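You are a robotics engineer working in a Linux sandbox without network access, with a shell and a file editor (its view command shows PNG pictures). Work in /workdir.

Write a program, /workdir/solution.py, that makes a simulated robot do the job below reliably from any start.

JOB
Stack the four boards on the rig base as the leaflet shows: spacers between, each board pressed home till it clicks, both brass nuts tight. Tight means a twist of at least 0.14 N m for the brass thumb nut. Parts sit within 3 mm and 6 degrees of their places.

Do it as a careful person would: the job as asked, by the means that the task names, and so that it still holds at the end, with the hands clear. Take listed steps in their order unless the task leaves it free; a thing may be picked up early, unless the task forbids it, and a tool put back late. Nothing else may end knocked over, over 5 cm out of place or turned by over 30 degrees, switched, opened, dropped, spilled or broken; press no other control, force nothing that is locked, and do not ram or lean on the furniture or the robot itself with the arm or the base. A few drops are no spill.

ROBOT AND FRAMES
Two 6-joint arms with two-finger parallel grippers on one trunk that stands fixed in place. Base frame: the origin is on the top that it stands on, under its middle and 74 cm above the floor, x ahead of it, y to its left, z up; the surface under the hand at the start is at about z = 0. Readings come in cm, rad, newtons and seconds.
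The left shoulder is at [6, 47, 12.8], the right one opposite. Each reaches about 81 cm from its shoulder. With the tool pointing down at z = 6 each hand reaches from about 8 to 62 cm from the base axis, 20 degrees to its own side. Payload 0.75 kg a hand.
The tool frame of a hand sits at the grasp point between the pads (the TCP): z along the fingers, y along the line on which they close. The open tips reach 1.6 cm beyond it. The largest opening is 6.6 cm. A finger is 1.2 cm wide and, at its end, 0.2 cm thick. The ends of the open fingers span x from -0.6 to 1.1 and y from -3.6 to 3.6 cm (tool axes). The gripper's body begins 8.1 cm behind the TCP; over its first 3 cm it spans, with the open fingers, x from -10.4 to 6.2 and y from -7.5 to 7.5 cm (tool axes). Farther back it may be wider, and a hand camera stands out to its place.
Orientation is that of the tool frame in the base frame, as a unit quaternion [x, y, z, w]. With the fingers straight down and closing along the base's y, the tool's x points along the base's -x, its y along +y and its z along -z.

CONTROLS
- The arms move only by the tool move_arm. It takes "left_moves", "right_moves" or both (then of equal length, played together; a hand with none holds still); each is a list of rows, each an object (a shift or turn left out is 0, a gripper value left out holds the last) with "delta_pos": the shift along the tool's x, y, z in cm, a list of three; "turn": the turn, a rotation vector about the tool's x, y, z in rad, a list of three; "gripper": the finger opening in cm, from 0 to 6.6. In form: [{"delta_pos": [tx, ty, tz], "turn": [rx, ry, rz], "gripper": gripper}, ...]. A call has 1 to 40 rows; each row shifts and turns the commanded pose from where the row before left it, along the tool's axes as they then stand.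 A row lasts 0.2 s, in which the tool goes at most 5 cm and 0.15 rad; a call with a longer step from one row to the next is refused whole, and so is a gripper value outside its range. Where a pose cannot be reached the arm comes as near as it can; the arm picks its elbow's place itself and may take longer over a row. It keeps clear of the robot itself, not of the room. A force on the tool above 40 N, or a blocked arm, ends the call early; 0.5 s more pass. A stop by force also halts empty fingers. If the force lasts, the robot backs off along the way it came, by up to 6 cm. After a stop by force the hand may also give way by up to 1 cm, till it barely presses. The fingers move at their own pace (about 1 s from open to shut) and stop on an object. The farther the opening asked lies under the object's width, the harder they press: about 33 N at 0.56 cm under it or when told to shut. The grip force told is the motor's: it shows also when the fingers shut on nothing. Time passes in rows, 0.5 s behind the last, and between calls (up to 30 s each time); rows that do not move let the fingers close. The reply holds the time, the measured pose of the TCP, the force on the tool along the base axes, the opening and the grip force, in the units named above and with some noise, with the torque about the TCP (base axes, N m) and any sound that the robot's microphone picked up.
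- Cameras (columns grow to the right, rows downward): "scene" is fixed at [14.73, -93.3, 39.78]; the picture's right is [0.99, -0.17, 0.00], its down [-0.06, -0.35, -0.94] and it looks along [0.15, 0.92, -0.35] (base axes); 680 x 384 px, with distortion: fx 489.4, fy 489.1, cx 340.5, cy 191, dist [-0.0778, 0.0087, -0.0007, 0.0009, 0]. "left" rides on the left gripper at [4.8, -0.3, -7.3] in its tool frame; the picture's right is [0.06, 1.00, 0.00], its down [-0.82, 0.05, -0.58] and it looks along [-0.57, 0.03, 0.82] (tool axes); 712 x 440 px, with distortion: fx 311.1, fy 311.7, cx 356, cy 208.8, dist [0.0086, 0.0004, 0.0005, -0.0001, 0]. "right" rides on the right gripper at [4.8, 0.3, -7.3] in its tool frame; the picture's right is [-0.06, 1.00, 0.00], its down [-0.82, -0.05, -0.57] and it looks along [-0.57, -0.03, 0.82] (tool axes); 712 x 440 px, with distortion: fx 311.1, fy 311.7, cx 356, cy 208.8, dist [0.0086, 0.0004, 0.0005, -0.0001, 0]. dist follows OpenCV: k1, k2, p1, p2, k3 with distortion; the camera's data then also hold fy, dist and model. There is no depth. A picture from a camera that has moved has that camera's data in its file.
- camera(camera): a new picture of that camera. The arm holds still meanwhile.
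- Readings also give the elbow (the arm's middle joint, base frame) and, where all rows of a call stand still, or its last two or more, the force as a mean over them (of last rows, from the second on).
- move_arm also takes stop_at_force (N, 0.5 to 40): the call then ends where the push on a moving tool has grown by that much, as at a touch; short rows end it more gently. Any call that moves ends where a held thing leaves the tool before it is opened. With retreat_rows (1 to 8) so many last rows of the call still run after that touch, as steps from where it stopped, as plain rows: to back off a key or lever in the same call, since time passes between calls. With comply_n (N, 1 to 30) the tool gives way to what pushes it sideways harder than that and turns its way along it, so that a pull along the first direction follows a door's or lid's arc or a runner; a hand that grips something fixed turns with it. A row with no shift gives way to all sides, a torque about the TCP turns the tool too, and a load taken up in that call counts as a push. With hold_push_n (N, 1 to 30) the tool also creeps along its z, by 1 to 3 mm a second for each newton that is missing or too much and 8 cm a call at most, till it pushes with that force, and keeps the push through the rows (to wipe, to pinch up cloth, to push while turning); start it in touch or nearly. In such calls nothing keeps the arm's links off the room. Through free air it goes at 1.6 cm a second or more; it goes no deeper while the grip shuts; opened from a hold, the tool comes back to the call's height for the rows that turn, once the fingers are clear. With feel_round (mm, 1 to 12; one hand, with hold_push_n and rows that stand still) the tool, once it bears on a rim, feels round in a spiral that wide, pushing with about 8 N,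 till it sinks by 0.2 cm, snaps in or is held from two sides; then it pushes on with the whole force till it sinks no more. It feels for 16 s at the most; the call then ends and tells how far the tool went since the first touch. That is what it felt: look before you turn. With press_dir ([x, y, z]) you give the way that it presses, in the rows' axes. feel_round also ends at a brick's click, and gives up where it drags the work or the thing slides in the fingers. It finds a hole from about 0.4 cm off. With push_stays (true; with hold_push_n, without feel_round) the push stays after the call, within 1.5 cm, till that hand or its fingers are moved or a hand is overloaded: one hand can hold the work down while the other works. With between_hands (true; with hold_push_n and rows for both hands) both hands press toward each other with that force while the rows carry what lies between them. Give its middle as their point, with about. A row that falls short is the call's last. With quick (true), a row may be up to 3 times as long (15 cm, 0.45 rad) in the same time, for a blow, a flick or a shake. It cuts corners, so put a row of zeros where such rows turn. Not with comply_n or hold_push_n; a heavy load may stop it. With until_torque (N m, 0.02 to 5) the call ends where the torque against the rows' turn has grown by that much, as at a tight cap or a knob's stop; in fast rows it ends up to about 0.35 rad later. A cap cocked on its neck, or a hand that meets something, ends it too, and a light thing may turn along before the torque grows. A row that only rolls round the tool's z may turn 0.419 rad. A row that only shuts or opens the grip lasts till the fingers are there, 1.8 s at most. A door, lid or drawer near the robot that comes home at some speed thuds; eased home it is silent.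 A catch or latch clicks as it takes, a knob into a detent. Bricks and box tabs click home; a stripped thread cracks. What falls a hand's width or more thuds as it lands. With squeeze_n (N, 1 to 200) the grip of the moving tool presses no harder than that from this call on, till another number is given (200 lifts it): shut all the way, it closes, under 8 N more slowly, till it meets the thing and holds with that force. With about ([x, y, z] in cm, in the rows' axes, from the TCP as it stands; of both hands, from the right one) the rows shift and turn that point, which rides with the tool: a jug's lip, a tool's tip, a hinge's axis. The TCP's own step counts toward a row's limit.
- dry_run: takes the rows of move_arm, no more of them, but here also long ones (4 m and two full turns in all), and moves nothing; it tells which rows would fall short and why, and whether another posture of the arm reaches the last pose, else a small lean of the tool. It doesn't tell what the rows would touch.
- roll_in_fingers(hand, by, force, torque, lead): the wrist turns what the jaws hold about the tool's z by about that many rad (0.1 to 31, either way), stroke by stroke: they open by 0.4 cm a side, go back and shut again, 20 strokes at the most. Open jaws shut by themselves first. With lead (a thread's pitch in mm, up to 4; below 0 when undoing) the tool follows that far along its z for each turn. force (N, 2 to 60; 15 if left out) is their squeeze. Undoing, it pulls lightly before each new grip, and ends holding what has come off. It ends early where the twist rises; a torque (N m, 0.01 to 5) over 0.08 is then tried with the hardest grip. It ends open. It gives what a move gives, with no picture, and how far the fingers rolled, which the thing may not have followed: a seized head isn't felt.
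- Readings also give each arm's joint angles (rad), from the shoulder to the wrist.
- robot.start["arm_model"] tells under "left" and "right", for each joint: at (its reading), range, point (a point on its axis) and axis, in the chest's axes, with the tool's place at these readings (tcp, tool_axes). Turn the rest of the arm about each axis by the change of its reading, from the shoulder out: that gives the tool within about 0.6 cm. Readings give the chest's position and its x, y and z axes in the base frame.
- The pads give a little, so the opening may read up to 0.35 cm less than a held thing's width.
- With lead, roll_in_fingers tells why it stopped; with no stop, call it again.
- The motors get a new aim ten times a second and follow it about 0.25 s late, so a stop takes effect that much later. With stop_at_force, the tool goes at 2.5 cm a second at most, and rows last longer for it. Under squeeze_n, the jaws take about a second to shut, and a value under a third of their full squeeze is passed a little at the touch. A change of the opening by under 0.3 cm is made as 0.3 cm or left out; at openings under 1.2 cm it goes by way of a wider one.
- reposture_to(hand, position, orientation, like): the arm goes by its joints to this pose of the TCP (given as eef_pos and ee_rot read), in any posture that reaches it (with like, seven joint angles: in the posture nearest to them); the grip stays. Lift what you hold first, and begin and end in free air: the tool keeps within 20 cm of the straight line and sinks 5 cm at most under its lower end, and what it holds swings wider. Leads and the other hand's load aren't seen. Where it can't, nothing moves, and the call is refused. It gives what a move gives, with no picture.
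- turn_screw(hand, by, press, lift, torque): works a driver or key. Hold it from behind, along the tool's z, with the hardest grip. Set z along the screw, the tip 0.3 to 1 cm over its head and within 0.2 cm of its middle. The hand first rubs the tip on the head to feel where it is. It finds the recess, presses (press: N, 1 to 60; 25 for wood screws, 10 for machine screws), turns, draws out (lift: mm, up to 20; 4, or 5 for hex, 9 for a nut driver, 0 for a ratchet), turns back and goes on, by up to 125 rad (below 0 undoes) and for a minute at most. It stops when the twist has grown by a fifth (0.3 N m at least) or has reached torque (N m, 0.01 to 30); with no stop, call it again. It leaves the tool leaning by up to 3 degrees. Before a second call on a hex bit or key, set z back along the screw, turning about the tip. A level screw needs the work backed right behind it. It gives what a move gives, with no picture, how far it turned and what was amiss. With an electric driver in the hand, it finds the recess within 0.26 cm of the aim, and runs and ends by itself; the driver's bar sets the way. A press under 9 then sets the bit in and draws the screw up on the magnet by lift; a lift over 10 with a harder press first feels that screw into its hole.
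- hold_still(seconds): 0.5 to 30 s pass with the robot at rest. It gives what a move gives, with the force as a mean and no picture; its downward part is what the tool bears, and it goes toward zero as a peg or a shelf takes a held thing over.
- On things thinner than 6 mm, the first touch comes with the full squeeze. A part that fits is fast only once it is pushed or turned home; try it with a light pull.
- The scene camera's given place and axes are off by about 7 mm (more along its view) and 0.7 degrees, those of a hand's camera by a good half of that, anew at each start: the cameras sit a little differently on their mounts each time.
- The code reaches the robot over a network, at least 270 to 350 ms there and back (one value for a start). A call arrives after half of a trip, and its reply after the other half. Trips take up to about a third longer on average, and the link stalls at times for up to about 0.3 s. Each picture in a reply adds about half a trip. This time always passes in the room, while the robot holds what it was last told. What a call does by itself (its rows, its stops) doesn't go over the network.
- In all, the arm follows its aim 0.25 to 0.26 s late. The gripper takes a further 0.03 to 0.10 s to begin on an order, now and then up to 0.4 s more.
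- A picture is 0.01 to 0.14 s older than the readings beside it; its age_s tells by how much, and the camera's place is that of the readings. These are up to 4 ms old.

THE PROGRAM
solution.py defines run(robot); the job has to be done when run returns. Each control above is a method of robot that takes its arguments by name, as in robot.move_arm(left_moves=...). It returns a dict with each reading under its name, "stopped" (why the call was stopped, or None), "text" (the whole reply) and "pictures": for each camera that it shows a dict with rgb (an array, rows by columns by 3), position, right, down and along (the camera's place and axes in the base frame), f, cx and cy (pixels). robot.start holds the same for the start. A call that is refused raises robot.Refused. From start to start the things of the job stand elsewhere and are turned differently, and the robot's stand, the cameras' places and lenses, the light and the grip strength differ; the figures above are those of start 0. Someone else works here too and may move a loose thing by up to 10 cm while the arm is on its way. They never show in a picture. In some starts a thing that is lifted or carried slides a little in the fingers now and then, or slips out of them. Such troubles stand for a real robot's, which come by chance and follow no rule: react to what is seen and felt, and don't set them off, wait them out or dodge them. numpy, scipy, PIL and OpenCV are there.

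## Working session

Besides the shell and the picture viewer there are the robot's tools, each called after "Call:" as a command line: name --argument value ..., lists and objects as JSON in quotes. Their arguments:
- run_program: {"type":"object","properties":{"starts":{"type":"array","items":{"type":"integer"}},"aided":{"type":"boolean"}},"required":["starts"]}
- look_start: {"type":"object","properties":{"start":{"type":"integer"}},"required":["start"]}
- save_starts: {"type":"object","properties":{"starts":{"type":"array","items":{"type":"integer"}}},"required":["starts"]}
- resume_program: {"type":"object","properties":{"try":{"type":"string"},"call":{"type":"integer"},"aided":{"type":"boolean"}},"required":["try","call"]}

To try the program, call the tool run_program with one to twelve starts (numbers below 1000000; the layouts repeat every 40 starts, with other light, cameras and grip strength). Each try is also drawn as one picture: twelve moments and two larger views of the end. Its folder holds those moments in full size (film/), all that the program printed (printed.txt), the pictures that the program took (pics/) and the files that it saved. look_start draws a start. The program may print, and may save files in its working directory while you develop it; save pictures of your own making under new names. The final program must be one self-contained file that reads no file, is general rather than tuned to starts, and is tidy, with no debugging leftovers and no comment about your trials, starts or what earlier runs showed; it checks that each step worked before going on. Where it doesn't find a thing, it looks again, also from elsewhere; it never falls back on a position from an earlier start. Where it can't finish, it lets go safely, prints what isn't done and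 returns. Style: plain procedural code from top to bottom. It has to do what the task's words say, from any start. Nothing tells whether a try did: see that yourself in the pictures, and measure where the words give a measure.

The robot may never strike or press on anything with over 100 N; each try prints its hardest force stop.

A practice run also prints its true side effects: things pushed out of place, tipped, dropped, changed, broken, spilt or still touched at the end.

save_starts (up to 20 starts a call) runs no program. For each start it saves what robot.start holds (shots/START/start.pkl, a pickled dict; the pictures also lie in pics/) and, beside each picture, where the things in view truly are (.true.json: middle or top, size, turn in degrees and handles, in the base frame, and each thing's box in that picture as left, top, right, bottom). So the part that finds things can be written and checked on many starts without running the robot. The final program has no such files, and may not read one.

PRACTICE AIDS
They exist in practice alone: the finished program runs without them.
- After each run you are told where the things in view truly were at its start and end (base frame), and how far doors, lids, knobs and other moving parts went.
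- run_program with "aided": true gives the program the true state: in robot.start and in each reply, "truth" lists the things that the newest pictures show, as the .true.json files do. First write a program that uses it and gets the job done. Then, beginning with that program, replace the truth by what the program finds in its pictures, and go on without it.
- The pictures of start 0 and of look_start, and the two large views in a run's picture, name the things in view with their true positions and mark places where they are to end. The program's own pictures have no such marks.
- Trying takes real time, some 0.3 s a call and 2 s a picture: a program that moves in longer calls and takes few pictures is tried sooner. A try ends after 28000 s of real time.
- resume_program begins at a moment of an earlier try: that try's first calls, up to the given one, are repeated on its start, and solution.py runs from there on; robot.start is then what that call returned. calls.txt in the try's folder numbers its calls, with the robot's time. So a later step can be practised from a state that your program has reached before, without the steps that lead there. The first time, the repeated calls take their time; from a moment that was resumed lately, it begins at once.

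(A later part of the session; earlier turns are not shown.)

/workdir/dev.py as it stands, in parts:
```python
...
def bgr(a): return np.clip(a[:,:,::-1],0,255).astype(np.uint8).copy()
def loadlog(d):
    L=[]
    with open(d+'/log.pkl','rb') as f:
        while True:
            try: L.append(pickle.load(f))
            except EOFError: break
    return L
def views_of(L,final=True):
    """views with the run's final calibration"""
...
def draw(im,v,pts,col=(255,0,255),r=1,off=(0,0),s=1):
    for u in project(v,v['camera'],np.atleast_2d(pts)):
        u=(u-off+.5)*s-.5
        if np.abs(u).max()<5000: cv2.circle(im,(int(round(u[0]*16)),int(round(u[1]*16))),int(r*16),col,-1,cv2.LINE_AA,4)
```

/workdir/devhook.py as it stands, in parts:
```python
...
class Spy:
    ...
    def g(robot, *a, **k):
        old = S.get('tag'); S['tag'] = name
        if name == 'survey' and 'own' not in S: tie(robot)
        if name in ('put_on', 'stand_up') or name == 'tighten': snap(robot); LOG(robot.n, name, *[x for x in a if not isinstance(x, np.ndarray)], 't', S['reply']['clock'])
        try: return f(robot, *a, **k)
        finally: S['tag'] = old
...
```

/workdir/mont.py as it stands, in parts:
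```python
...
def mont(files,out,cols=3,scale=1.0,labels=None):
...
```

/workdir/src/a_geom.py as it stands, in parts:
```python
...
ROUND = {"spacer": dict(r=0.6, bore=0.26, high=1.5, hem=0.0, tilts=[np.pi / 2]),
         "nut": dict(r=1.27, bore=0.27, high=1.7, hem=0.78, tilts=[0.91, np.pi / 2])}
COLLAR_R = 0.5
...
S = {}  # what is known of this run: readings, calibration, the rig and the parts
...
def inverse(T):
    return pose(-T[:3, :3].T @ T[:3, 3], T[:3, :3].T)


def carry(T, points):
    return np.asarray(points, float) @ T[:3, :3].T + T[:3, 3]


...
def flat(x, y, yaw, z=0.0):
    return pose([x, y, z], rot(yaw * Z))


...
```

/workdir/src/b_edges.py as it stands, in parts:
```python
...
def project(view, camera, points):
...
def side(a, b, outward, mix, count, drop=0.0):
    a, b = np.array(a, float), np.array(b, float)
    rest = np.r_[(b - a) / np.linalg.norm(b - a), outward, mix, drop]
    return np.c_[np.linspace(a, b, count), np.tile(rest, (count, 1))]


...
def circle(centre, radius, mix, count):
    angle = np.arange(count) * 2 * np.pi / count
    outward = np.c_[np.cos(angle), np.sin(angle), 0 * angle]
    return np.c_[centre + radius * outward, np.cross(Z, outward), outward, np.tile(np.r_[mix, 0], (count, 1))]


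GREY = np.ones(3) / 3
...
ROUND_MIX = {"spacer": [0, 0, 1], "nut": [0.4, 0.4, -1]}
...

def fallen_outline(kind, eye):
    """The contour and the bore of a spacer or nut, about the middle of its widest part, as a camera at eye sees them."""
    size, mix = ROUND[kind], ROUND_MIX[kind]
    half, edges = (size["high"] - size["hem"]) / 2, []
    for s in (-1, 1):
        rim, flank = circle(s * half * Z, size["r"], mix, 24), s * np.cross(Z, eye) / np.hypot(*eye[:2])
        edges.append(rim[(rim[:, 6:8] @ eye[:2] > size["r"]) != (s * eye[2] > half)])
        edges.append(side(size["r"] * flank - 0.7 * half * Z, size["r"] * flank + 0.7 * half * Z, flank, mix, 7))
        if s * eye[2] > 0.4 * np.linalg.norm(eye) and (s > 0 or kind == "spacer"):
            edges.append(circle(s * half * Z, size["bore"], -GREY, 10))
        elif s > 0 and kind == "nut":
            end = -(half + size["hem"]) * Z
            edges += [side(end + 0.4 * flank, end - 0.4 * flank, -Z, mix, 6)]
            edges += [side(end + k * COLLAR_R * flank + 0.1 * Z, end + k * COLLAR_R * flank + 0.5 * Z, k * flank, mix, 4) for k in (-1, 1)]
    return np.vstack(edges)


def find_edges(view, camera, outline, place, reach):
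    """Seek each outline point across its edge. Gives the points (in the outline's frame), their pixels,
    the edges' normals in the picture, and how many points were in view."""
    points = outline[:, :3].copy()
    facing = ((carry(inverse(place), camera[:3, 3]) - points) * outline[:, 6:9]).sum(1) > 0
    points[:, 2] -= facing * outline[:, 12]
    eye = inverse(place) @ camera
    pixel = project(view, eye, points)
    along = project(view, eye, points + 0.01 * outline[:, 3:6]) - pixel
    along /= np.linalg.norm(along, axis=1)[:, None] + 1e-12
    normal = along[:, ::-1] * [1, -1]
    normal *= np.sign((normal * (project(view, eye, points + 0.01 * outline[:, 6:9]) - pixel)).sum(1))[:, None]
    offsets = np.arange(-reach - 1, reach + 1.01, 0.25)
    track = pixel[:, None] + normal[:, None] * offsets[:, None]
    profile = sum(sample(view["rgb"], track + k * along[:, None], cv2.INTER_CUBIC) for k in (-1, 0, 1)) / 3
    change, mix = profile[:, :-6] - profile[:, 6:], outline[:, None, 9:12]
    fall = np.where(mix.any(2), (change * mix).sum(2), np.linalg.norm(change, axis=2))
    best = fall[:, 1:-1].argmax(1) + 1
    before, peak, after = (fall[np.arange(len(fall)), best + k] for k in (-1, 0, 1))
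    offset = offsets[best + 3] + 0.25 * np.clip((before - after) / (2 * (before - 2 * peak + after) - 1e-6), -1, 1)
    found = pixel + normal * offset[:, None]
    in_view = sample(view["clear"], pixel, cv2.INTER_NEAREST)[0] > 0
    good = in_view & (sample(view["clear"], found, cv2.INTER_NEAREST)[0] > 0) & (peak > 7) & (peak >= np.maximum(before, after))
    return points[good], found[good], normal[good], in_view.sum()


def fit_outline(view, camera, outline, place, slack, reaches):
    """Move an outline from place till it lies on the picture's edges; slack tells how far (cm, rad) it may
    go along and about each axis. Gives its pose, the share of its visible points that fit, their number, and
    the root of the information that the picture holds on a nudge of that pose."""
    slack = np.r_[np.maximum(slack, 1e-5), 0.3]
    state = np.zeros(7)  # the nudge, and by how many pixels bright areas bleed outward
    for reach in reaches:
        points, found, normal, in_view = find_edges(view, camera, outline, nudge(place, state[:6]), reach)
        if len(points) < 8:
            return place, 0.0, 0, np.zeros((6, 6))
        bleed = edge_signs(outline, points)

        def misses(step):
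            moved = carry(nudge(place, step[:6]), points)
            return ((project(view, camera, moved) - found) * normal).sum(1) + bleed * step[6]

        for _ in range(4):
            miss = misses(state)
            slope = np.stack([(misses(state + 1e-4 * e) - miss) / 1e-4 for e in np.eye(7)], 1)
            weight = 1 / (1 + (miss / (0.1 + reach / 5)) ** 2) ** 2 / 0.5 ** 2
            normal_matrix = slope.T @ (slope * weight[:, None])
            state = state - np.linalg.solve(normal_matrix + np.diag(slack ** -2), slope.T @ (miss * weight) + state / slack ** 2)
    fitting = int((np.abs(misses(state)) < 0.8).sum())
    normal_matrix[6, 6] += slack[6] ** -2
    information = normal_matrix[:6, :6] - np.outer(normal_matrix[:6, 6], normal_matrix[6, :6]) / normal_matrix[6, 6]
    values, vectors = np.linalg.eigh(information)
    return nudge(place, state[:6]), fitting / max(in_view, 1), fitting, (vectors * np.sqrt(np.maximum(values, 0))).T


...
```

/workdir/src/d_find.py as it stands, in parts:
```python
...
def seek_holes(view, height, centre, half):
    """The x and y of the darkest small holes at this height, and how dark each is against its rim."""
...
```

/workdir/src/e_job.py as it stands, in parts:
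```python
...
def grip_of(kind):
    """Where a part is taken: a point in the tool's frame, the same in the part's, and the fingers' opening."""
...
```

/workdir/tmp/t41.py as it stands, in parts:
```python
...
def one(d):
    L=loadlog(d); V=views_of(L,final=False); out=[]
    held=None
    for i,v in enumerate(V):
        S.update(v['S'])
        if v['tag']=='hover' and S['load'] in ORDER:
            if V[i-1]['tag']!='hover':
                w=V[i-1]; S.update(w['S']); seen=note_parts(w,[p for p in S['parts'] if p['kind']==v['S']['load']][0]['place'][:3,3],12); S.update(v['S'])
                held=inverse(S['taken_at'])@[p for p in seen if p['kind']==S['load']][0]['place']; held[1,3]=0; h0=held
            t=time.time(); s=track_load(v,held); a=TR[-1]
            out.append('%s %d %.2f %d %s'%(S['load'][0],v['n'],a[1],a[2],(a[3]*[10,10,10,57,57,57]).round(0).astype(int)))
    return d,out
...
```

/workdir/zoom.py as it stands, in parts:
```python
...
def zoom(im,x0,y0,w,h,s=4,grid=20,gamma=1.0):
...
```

View /workdir/tmp/o.png

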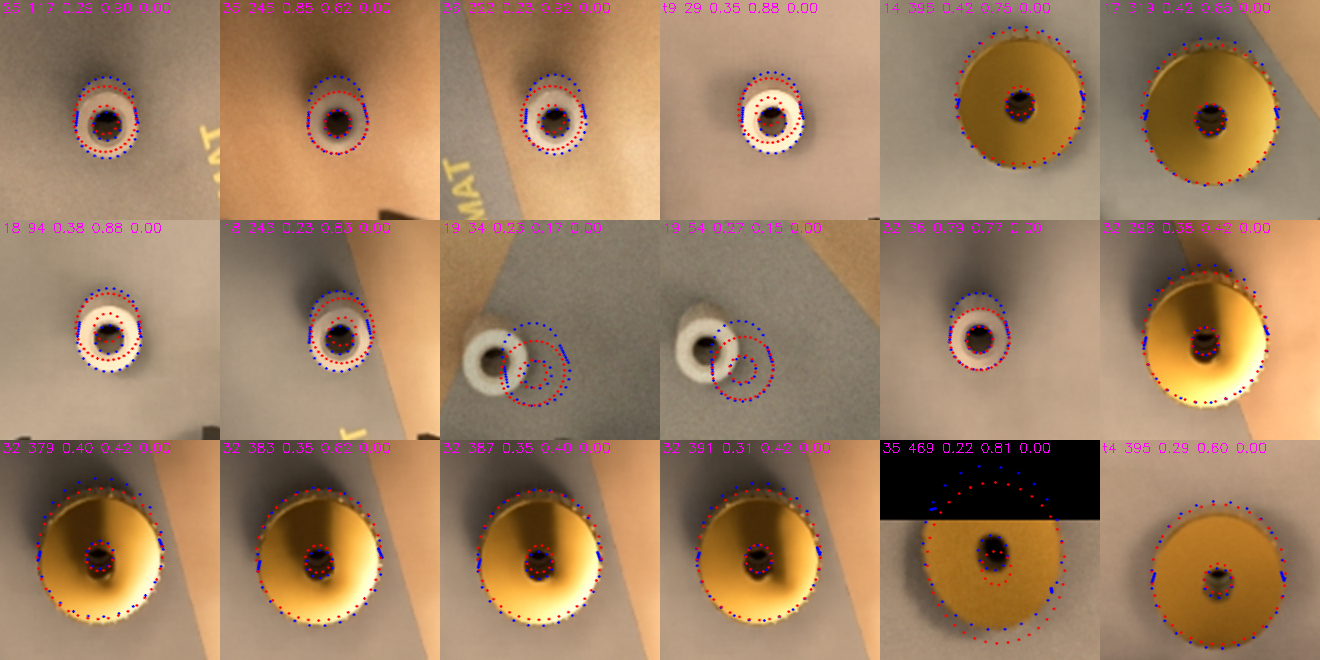

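```bash
cd /workdir; python3 - <<'EOF'
p='src/b_edges.py'; s=open(p).read()
a=s.index('def fallen_outline('); b=s.index('def find_edges(')
s=s[:a]+'''def contour(kind, eye):
    """The contour and the bore of a spacer or nut, as a camera at eye sees them."""
    size, mix, edges = ROUND[kind], ROUND_MIX[kind], []
    for s, z in ((-1, size["hem"]), (1, size["high"])):
        rim, flank = circle(z * Z, size["r"], mix, 28), s * np.cross(Z, eye) / np.hypot(*eye[:2])
        edges.append(rim[(rim[:, 6:8] @ eye[:2] > size["r"]) != (s * (eye[2] - z) > 0)])
        if np.hypot(*eye[:2]) > 0.5 * abs(eye[2]):
            edges.append(side(size["r"] * flank + (size["hem"] + 0.15) * Z, size["r"] * flank + (size["high"] - 0.15) * Z, flank, mix, 7))
        if s * eye[2] > 0.4 * np.linalg.norm(eye) and (s > 0 or kind == "spacer"):
            edges.append(circle(z * Z, size["bore"], -GREY, 12))
        elif s > 0 and kind == "nut":
            edges += [side(0.4 * flank, -0.4 * flank, -Z, mix, 6)]
            edges += [side(k * COLLAR_R * flank + 0.1 * Z, k * COLLAR_R * flank + 0.5 * Z, k * flank, mix, 4) for k in (-1, 1)]
    return np.vstack(edges)


'''+s[b:]
s=s.replace("fitting = int((np.abs(misses(state)) < 0.8).sum())","fitting = int((np.abs(misses(state)) < max(0.8, 0.4 * reaches[-1])).sum())")
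s+='''

def fit_contour(view, kind, place, slack):
    """Fit a spacer or nut that is within a few millimetres of place, as finely as its distance allows."""
    eye = carry(inverse(place), view["camera"][:3, 3])
    reaches = np.array([0.35, 0.25, 0.18, 0.15]) * max(view["f"] / np.linalg.norm(eye), 12)
    return fit_outline(view, view["camera"], contour(kind, eye), place, slack, reaches)
'''
open(p,'w').write(s)
EOF
cat > tmp/t44.py <<'EOF'
import sys,glob; sys.path.insert(0,'/workdir')
from dev import *
import dev
dev.trace=lambda *a:0
from multiprocessing import Pool
def find_round(view, kind, near):
    holes = seek_holes(view, near[2, 3] + ROUND[kind]["high"], near[:3, 3], 2.0)[0]
    fits = [fit_contour(view, kind, flat(x, y, 0, near[2, 3]), [0.3, 0.3, 0.05, 0, 0, 0]) for x, y in [near[:2, 3], *holes[:4]]]
    return max(fits, key=lambda fit: fit[2])
def one(d):
    L=loadlog(d); V=views_of(L,final=False); calls={e[1]:e for e in L if e[0]=='call'}; ims=[]; sh=[]
    for v in V:
        S.update(v['S']); own=S.get('own',np.eye(4)); g=v['tool'][:3,3]
        if v['tag'] in('pick',) and g[2]<8: z0=0
        elif v['tag']=='tighten' and '022' in d or v['tag']=='tighten' and g[2]>12: z0=8.85
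        else: continue
        for kind,nm in (('spacer','spacer'),('nut','brass')):
            if abs(v['opening']-grip_of(kind)[2])>.3: continue
            T=[t for t in calls[v['n']][4]['truth'] if nm in t['name'] and abs(t['centre'][2]-z0-.8)<.6 and t['tilt']<8]
            if not T: continue
            c=min((carry(own,t['centre']) for t in T),key=lambda c:np.linalg.norm(c[:2]-g[:2]))
            if np.linalg.norm(c[:2]-g[:2])>(5 if z0==0 else 1.5): continue
            f=find_round(v,kind,flat(c[0],c[1],0,z0))
            neg=[find_round(v,kind,flat(c[0]+dx,c[1]+dy,0,z0)) for dx,dy in [(4,0),(-4,0),(0,4),(0,-4)]]
            neg=[x[1] for x in neg if x[2]>20 and all(np.linalg.norm(carry(own,t['centre'])[:2]-x[0][:2,3])>1 for t in T)]
            sh.append(((kind=='nut')+(z0>0),f[1],f[2],np.linalg.norm(f[0][:2,3]-c[:2]),max(neg+[0])))
            u=project(v,v['camera'],c); w=120; o=(int(u[0])-w//2,int(u[1])-w//2)
            z=cv2.resize(zoom(bgr(v['rgb']),*o,w,w,3,0),(220,220))
            draw(z,v,carry(f[0],contour(kind,carry(inverse(f[0]),v['camera'][:3,3]))[:,:3]),(255,0,0),.8,np.array(o),220/w)
            cv2.putText(z,'%s %d %.2f'%(d[-2:],v['n'],f[1]),(2,12),0,.45,(255,0,255),1); ims.append((f[1],z))
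    return ims,sh
ims=[];SH=[]
with Pool(8) as p:
    for i,sh in p.map(one,sorted(glob.glob('runs/02[12]_*')+glob.glob('runs/018_*'))): ims+=i; SH+=sh
SH=np.array(SH)
for k in (0,1,2):
    x=SH[SH[:,0]==k]; print(k,len(x)); print(np.percentile(x[:,1:],[0,2,10,50,90,98,100],axis=0).T)
mont([z for s,z in sorted(ims,key=lambda x:x[0])[:18]],'tmp/o.png',6,1,labels=[' ']*99); print(len(ims))
EOF
time python3 tmp/t44.py
```

```text
0 155
[[ 0.18  0.7   0.75  0.85  0.93  1.    1.  ]
 [ 6.   28.   30.   34.   37.   40.   40.  ]
 [ 0.    0.01  0.03  0.08  0.79  1.41  1.99]
 [ 0.    0.    0.    0.    0.    0.    0.95]]
1 61
[[ 0.65  0.7   0.72  0.8   0.93  0.99  1.  ]
 [26.   28.   29.   32.   37.   38.8  40.  ]
 [ 0.02  0.03  0.04  0.19  0.91  1.75  1.77]
 [ 0.    0.    0.    0.    0.    0.    0.  ]]
2 92
[[ 0.82  0.85  0.9   0.95  1.    1.    1.  ]
 [33.   34.   36.1  38.   40.   40.   40.  ]
 [ 0.    0.02  0.03  0.12  1.    1.07  1.27]
 [ 0.    0.    0.    0.    0.    0.    0.  ]]
308
real	0m19.377s
user	0m34.350s
sys	0m2.920s
```

View /workdir/tmp/o.png

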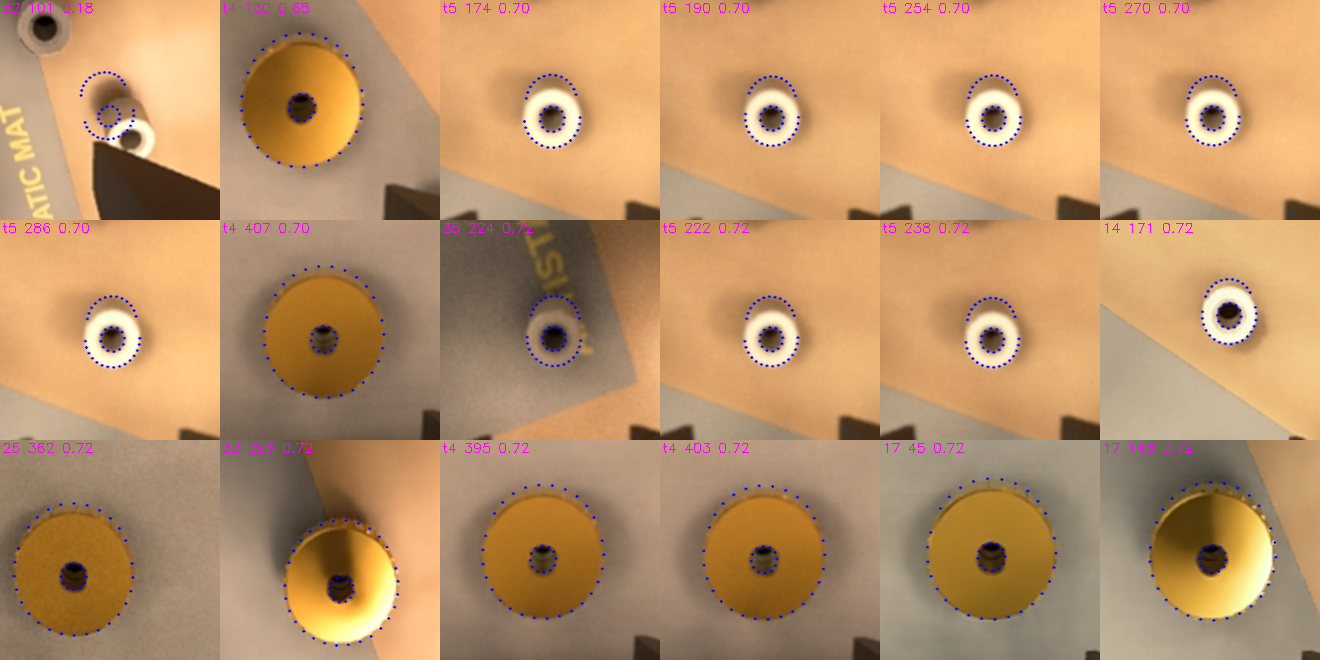

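```bash
cd /workdir; wc -l src/*.py; cat mk.sh; cat src/a_geom.py src/b_edges.py
```

```text
  140 src/a_geom.py
  150 src/b_edges.py
  371 src/c_move.py
  133 src/d_find.py
  227 src/e_job.py
  239 src/f_run.py
 1260 total
#!/bin/bash
# mk.sh exp.py : build solution.py = src + dev hooks + experiment
cat /workdir/src/*.py /workdir/devhook.py $1 > /workdir/solution.py; python3 -c "import ast;ast.parse(open('/workdir/solution.py').read())"
"""Stack four boards with spacers on the rig base and tighten the two brass nuts (right arm, hand camera).

Lengths are in cm. Poses are 4 x 4 matrices. A "read" pose is what the motors report; a "true" pose is
that reading corrected by the calibration, which the program fits to its pictures of the rig.
"""
import cv2
import numpy as np
from scipy.optimize import least_squares
from scipy.spatial.transform import Rotation

# The parts. Their own x points from the short header to the long one, y along the board, z up.
ORDER = ["green", "red", "blue", "white"]
PLATE_HALF, PLATE_TOP = (4.6, 6.9), 1.2
RIG_HALF, RIG_TOP = (3.4, 5.8), 1.96
SCREW_AT, SCREW_R = (2.945, 5.345, 2.03), 0.226
HOLE_X, HOLE_Y, HOLE_R, RING_R = -0.6, 4.2, 0.285, 0.525
ROD_TOP, THREAD_TOP = 9.6, 9.05
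BOARD_HALF, BOARD_THICK, BOARD_LYING, HEADER_HIGH = (2.8, 5.0), 0.16, 1.26, 1.05
# Radius, bore, height, the height of the widest part's lower edge, and the tilts at which a fallen one can rest.
ROUND = {"spacer": dict(r=0.6, bore=0.26, high=1.5, hem=0.0, tilts=[np.pi / 2]),
         "nut": dict(r=1.27, bore=0.27, high=1.7, hem=0.78, tilts=[0.91, np.pi / 2])}
COLLAR_R = 0.5
LEVEL = ROUND["spacer"]["high"] + BOARD_THICK

# The hand and the arm.
TIP, OPEN = 1.6, 6.6
FINGER = np.array([[0.92, 0, 1.53], [0.92, 0.16, 1.53], [-0.09, 0, 1.53], [2.23, 3.52, -5.5], [-2.9, 0.7, -5.5]])  # its hull
BODY = np.array([[0, 0, 0], [3.7, -7.4, -5], [3.7, 0, -5], [3.7, 7.4, -5], [6.2, 0, -8], [-10.4, 0, -10]])  # the TCP and corners
FOOT_R, FOOT_TOP, MAST_R = 11.2, 10.0, 5.0
SAFE = 14.0  # at this height the hand and its load clear the rods
JOINTS = [0, 1, 3, 4, 5, 6]
FRICTION = np.array([5, 10, 8, 2, 3, 5]) / 1000  # how far each joint trails its command, in rad
# How large the calibration's numbers may be: joint offsets, the camera's shift and turn on its mount, joint sag.
NUMBER_SPREAD = np.r_[1e-6, 0.012, 0.012, [0.035] * 3, [0.4] * 3, [0.008] * 3, 1e-6, 0.005, 0.005, 0.04, 0.03, 1e-6]
X, Y, Z = np.eye(3)
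# Places on the table at which the camera is aimed when it seeks things.
TABLE = [np.array([x, y, 0.0]) for x, y in [(19, -24), (19, -10), (16, -34), (27, -36), (27, -4), (37, -34), (38, -6), (19, -45),
                                            (9, -34), (15, 0), (10, -20), (30, -50), (25, 8), (36, 6), (44, -46), (17, -54), (44, -20)]]

# Turning a nut: the hand's height over its underside, the push on it in N, and the wrist's swing each way.
NUT_GRIP, NUT_PUSH, SWING = 2.4, 6, 2.85
SNUG, TIGHT = 0.09, 0.17  # twists in N m beyond the wrist's friction

S = {}  # what is known of this run: readings, calibration, the rig and the parts


class Failed(Exception):
    """A step that could not be done."""


class Lost(Exception):
    """The part that the hand held has left it."""


# ---------------------------------------------------------------- poses

def rot(vector):
    return cv2.Rodrigues(np.array(vector, float))[0]


def rotvec(matrix):
    skew = np.array([matrix[2, 1] - matrix[1, 2], matrix[0, 2] - matrix[2, 0], matrix[1, 0] - matrix[0, 1]]) / 2
    sine, cosine = np.linalg.norm(skew), (np.trace(matrix) - 1) / 2
    if cosine < -0.99:
        return cv2.Rodrigues(np.ascontiguousarray(matrix))[0].ravel()
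    return skew * (np.arctan2(sine, cosine) / sine if sine > 1e-12 else 1.0)


def pose(position=(0, 0, 0), axes=np.eye(3)):
    result = np.eye(4)
    result[:3, :3], result[:3, 3] = axes, position
    return result


def inverse(T):
    return pose(-T[:3, :3].T @ T[:3, 3], T[:3, :3].T)


def carry(T, points):
    return np.asarray(points, float) @ T[:3, :3].T + T[:3, 3]


def nudge(T, step):
    """T shifted by step[:3] and turned about its own origin by step[3:], both along the outer axes."""
    return pose(T[:3, 3] + step[:3], rot(step[3:]) @ T[:3, :3])


def gap(goal, T):
    """The step by which nudge takes T to goal."""
    return np.r_[goal[:3, 3] - T[:3, 3], rotvec(goal[:3, :3] @ T[:3, :3].T)]


def lifted(T, height):
    return pose(T[:3, 3] + height * Z, T[:3, :3])


def flat(x, y, yaw, z=0.0):
    return pose([x, y, z], rot(yaw * Z))


def yaw_of(T):
    return np.arctan2(T[1, 0], T[0, 0])


def wrap(angle):
    return (angle + np.pi) % (2 * np.pi) - np.pi


def hand(position, yaw=0.0, lean=0.0):
    """A tool pose with the fingers down, the camera looking toward yaw, the fingers leant that way by lean."""
    return pose(position, rot(yaw * Z) @ rot((np.pi - lean) * Y))


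# ---------------------------------------------------------------- the arm's model

def chain(q):
    """The joints' axes and points, and the read tool pose, at the six joint angles q."""
    model, T, axes, points = S["arm"], S["chest"], [], []
    for j, angle in zip(JOINTS, q):
        axis, point = np.array(model["axis"][j]) / np.linalg.norm(model["axis"][j]), np.array(model["point"][j])
        axes.append(T[:3, :3] @ axis)
        points.append(carry(T, point))
        turn = rot(axis * (angle - model["at"][j]))
        T = T @ pose(point - turn @ point, turn)
    u, _, vt = np.linalg.svd(np.array(model["tool_axes"]).T)
    return np.array(axes), np.array(points), T @ pose(model["tcp"], u @ vt)


def jacobian(q):
    axes, points, tool = chain(q)
    return np.vstack([np.cross(axes, tool[:3, 3] - points).T, axes.T])


def link_data(q):
    """The joints' axes and points, and a measure of the torque that the arm's weight puts on each."""
    axes, points, tool = chain(q)
    masses = [(points[2], 0.7, 2), (points[3], 0.6, 3), (carry(tool, [-0.7, 0, -12]), 1.0, 6)]
    load = [sum(mass * np.cross(place - points[j], -Z) @ axes[j] for place, mass, joints in masses if j < joints)
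            for j in range(6)]
    return axes, points, np.array(load) / 50


# ---------------------------------------------------------------- pictures and outlines

def project(view, camera, points):
    local = carry(inverse(camera), points)
    depth = np.maximum(local[..., 2], 0.5)
    x, y = local[..., 0] / depth, local[..., 1] / depth
    k1, k2, p1, p2, k3 = view["dist"]
    r2 = np.minimum(x * x + y * y, 9.0)
    gain = 1 + r2 * (k1 + r2 * (k2 + r2 * k3))
    return np.stack([view["f"] * (x * gain + 2 * p1 * x * y + p2 * (r2 + 2 * x * x)) + view["cx"],
                     view["fy"] * (y * gain + p1 * (r2 + 2 * y * y) + 2 * p2 * x * y) + view["cy"]], -1)


def sample(image, pixels, method=cv2.INTER_LINEAR):
    pixels = np.atleast_2d(pixels).astype(np.float32)
    pixels = pixels[None] if pixels.ndim == 2 else pixels
    return cv2.remap(image, pixels[..., 0], pixels[..., 1], method)


# An outline has one row for each edge point: place, direction along the edge, direction outward,
# the colour mix that falls outward (zeros: any change of colour), and how far lower the edge shows where
# its side faces the camera.

def side(a, b, outward, mix, count, drop=0.0):
    a, b = np.array(a, float), np.array(b, float)
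    rest = np.r_[(b - a) / np.linalg.norm(b - a), outward, mix, drop]
    return np.c_[np.linspace(a, b, count), np.tile(rest, (count, 1))]


def rectangle(half, z, mix, drop=0.0):
    (hx, hy), sides = half, []
    for s in (-1, 1):
        sides.append(side([s * hx, 0.4 - hy, z], [s * hx, hy - 0.4, z], s * X, mix, 28, drop))
        sides.append(side([0.4 - hx, s * hy, z], [hx - 0.4, s * hy, z], s * Y, mix, 18, drop))
    return np.vstack(sides)


def circle(centre, radius, mix, count):
    angle = np.arange(count) * 2 * np.pi / count
    outward = np.c_[np.cos(angle), np.sin(angle), 0 * angle]
    return np.c_[centre + radius * outward, np.cross(Z, outward), outward, np.tile(np.r_[mix, 0], (count, 1))]


GREY = np.ones(3) / 3
COLOUR_MIX = {"green": [-0.7, 0.7, 0], "red": [0.7, -0.7, 0], "blue": [-0.7, 0, 0.7], "white": GREY}
ROUND_MIX = {"spacer": [0, 0, 1], "nut": [0.4, 0.4, -1]}
RING_MIX = {"green": [0.8, 0.2, 0], "red": [0, 0.8, 0.2], "blue": [0.7, 0.3, -0.3], "white": [0.5, 0.5, -1.2]}


def rig_outline(plate=True):
    screws = [circle(np.multiply(SCREW_AT, [sx, sy, 1]), SCREW_R, GREY, 10) for sx in (-1, 1) for sy in (-1, 1)]
    return np.vstack([rectangle(RIG_HALF, RIG_TOP, -GREY, 0.07)] + plate * [rectangle(PLATE_HALF, PLATE_TOP, GREY, 0.09)] + screws)


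def board_outline(colour):
    edge = rectangle(BOARD_HALF, 0, COLOUR_MIX[colour], 0.025)
    beside_header = (np.abs(edge[:, 6]) > 0.5) & (np.abs(edge[:, 1]) < np.where(edge[:, 0] > 0, 2.8, 1.5))
    rings = [circle([HOLE_X, s * HOLE_Y, 0], RING_R, RING_MIX[colour], 20) for s in (-1, 1)]
    holes = [circle([HOLE_X, s * HOLE_Y, 0], HOLE_R, -GREY, 10) for s in (-1, 1)]
    return np.vstack([edge[~beside_header]] + rings + holes)


def round_outline(kind):
    top = ROUND[kind]["high"] * Z
    return np.vstack([circle(top, ROUND[kind]["r"], np.zeros(3), 36), circle(top, ROUND[kind]["bore"], -GREY, 12)])


def contour(kind, eye):
    """The contour and the bore of a spacer or nut, as a camera at eye sees them."""
    size, mix, edges = ROUND[kind], ROUND_MIX[kind], []
    for s, z in ((-1, size["hem"]), (1, size["high"])):
        rim, flank = circle(z * Z, size["r"], mix, 28), s * np.cross(Z, eye) / np.hypot(*eye[:2])
        edges.append(rim[(rim[:, 6:8] @ eye[:2] > size["r"]) != (s * (eye[2] - z) > 0)])
        if np.hypot(*eye[:2]) > 0.5 * abs(eye[2]):
            edges.append(side(size["r"] * flank + (size["hem"] + 0.15) * Z, size["r"] * flank + (size["high"] - 0.15) * Z, flank, mix, 7))
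        if s * eye[2] > 0.4 * np.linalg.norm(eye) and (s > 0 or kind == "spacer"):
            edges.append(circle(z * Z, size["bore"], -GREY, 12))
        elif s > 0 and kind == "nut":
            edges += [side(0.4 * flank, -0.4 * flank, -Z, mix, 6)]
            edges += [side(k * COLLAR_R * flank + 0.1 * Z, k * COLLAR_R * flank + 0.5 * Z, k * flank, mix, 4) for k in (-1, 1)]
    return np.vstack(edges)


def find_edges(view, camera, outline, place, reach):
    """Seek each outline point across its edge. Gives the points (in the outline's frame), their pixels,
    the edges' normals in the picture, and how many points were in view."""
    points = outline[:, :3].copy()
    facing = ((carry(inverse(place), camera[:3, 3]) - points) * outline[:, 6:9]).sum(1) > 0
    points[:, 2] -= facing * outline[:, 12]
    eye = inverse(place) @ camera
    pixel = project(view, eye, points)
    along = project(view, eye, points + 0.01 * outline[:, 3:6]) - pixel
    along /= np.linalg.norm(along, axis=1)[:, None] + 1e-12
    normal = along[:, ::-1] * [1, -1]
    normal *= np.sign((normal * (project(view, eye, points + 0.01 * outline[:, 6:9]) - pixel)).sum(1))[:, None]
    offsets = np.arange(-reach - 1, reach + 1.01, 0.25)
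    track = pixel[:, None] + normal[:, None] * offsets[:, None]
    profile = sum(sample(view["rgb"], track + k * along[:, None], cv2.INTER_CUBIC) for k in (-1, 0, 1)) / 3
    change, mix = profile[:, :-6] - profile[:, 6:], outline[:, None, 9:12]
    fall = np.where(mix.any(2), (change * mix).sum(2), np.linalg.norm(change, axis=2))
    best = fall[:, 1:-1].argmax(1) + 1
    before, peak, after = (fall[np.arange(len(fall)), best + k] for k in (-1, 0, 1))
    offset = offsets[best + 3] + 0.25 * np.clip((before - after) / (2 * (before - 2 * peak + after) - 1e-6), -1, 1)
    found = pixel + normal * offset[:, None]
    in_view = sample(view["clear"], pixel, cv2.INTER_NEAREST)[0] > 0
    good = in_view & (sample(view["clear"], found, cv2.INTER_NEAREST)[0] > 0) & (peak > 7) & (peak >= np.maximum(before, after))
    return points[good], found[good], normal[good], in_view.sum()


def fit_outline(view, camera, outline, place, slack, reaches):
    """Move an outline from place till it lies on the picture's edges; slack tells how far (cm, rad) it may
    go along and about each axis. Gives its pose, the share of its visible points that fit, their number, and
    the root of the information that the picture holds on a nudge of that pose."""
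    slack = np.r_[np.maximum(slack, 1e-5), 0.3]
    state = np.zeros(7)  # the nudge, and by how many pixels bright areas bleed outward
    for reach in reaches:
        points, found, normal, in_view = find_edges(view, camera, outline, nudge(place, state[:6]), reach)
        if len(points) < 8:
            return place, 0.0, 0, np.zeros((6, 6))
        bleed = edge_signs(outline, points)

        def misses(step):
            moved = carry(nudge(place, step[:6]), points)
            return ((project(view, camera, moved) - found) * normal).sum(1) + bleed * step[6]

        for _ in range(4):
            miss = misses(state)
            slope = np.stack([(misses(state + 1e-4 * e) - miss) / 1e-4 for e in np.eye(7)], 1)
            weight = 1 / (1 + (miss / (0.1 + reach / 5)) ** 2) ** 2 / 0.5 ** 2
            normal_matrix = slope.T @ (slope * weight[:, None])
            state = state - np.linalg.solve(normal_matrix + np.diag(slack ** -2), slope.T @ (miss * weight) + state / slack ** 2)
    fitting = int((np.abs(misses(state)) < max(0.8, 0.4 * reaches[-1])).sum())
    normal_matrix[6, 6] += slack[6] ** -2
    information = normal_matrix[:6, :6] - np.outer(normal_matrix[:6, 6], normal_matrix[6, :6]) / normal_matrix[6, 6]
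    values, vectors = np.linalg.eigh(information)
    return nudge(place, state[:6]), fitting / max(in_view, 1), fitting, (vectors * np.sqrt(np.maximum(values, 0))).T


def edge_signs(outline, points):
    nearest = np.abs(points[:, None, :2] - outline[None, :, :2]).sum(2).argmin(1)
    return np.clip(outline[nearest, 9:12].sum(1), -1, 1)


def fit_contour(view, kind, place, slack):
    """Fit a spacer or nut that is within a few millimetres of place, as finely as its distance allows."""
    eye = carry(inverse(place), view["camera"][:3, 3])
    reaches = np.array([0.35, 0.25, 0.18, 0.15]) * max(view["f"] / np.linalg.norm(eye), 12)
    return fit_outline(view, view["camera"], contour(kind, eye), place, slack, reaches)
```

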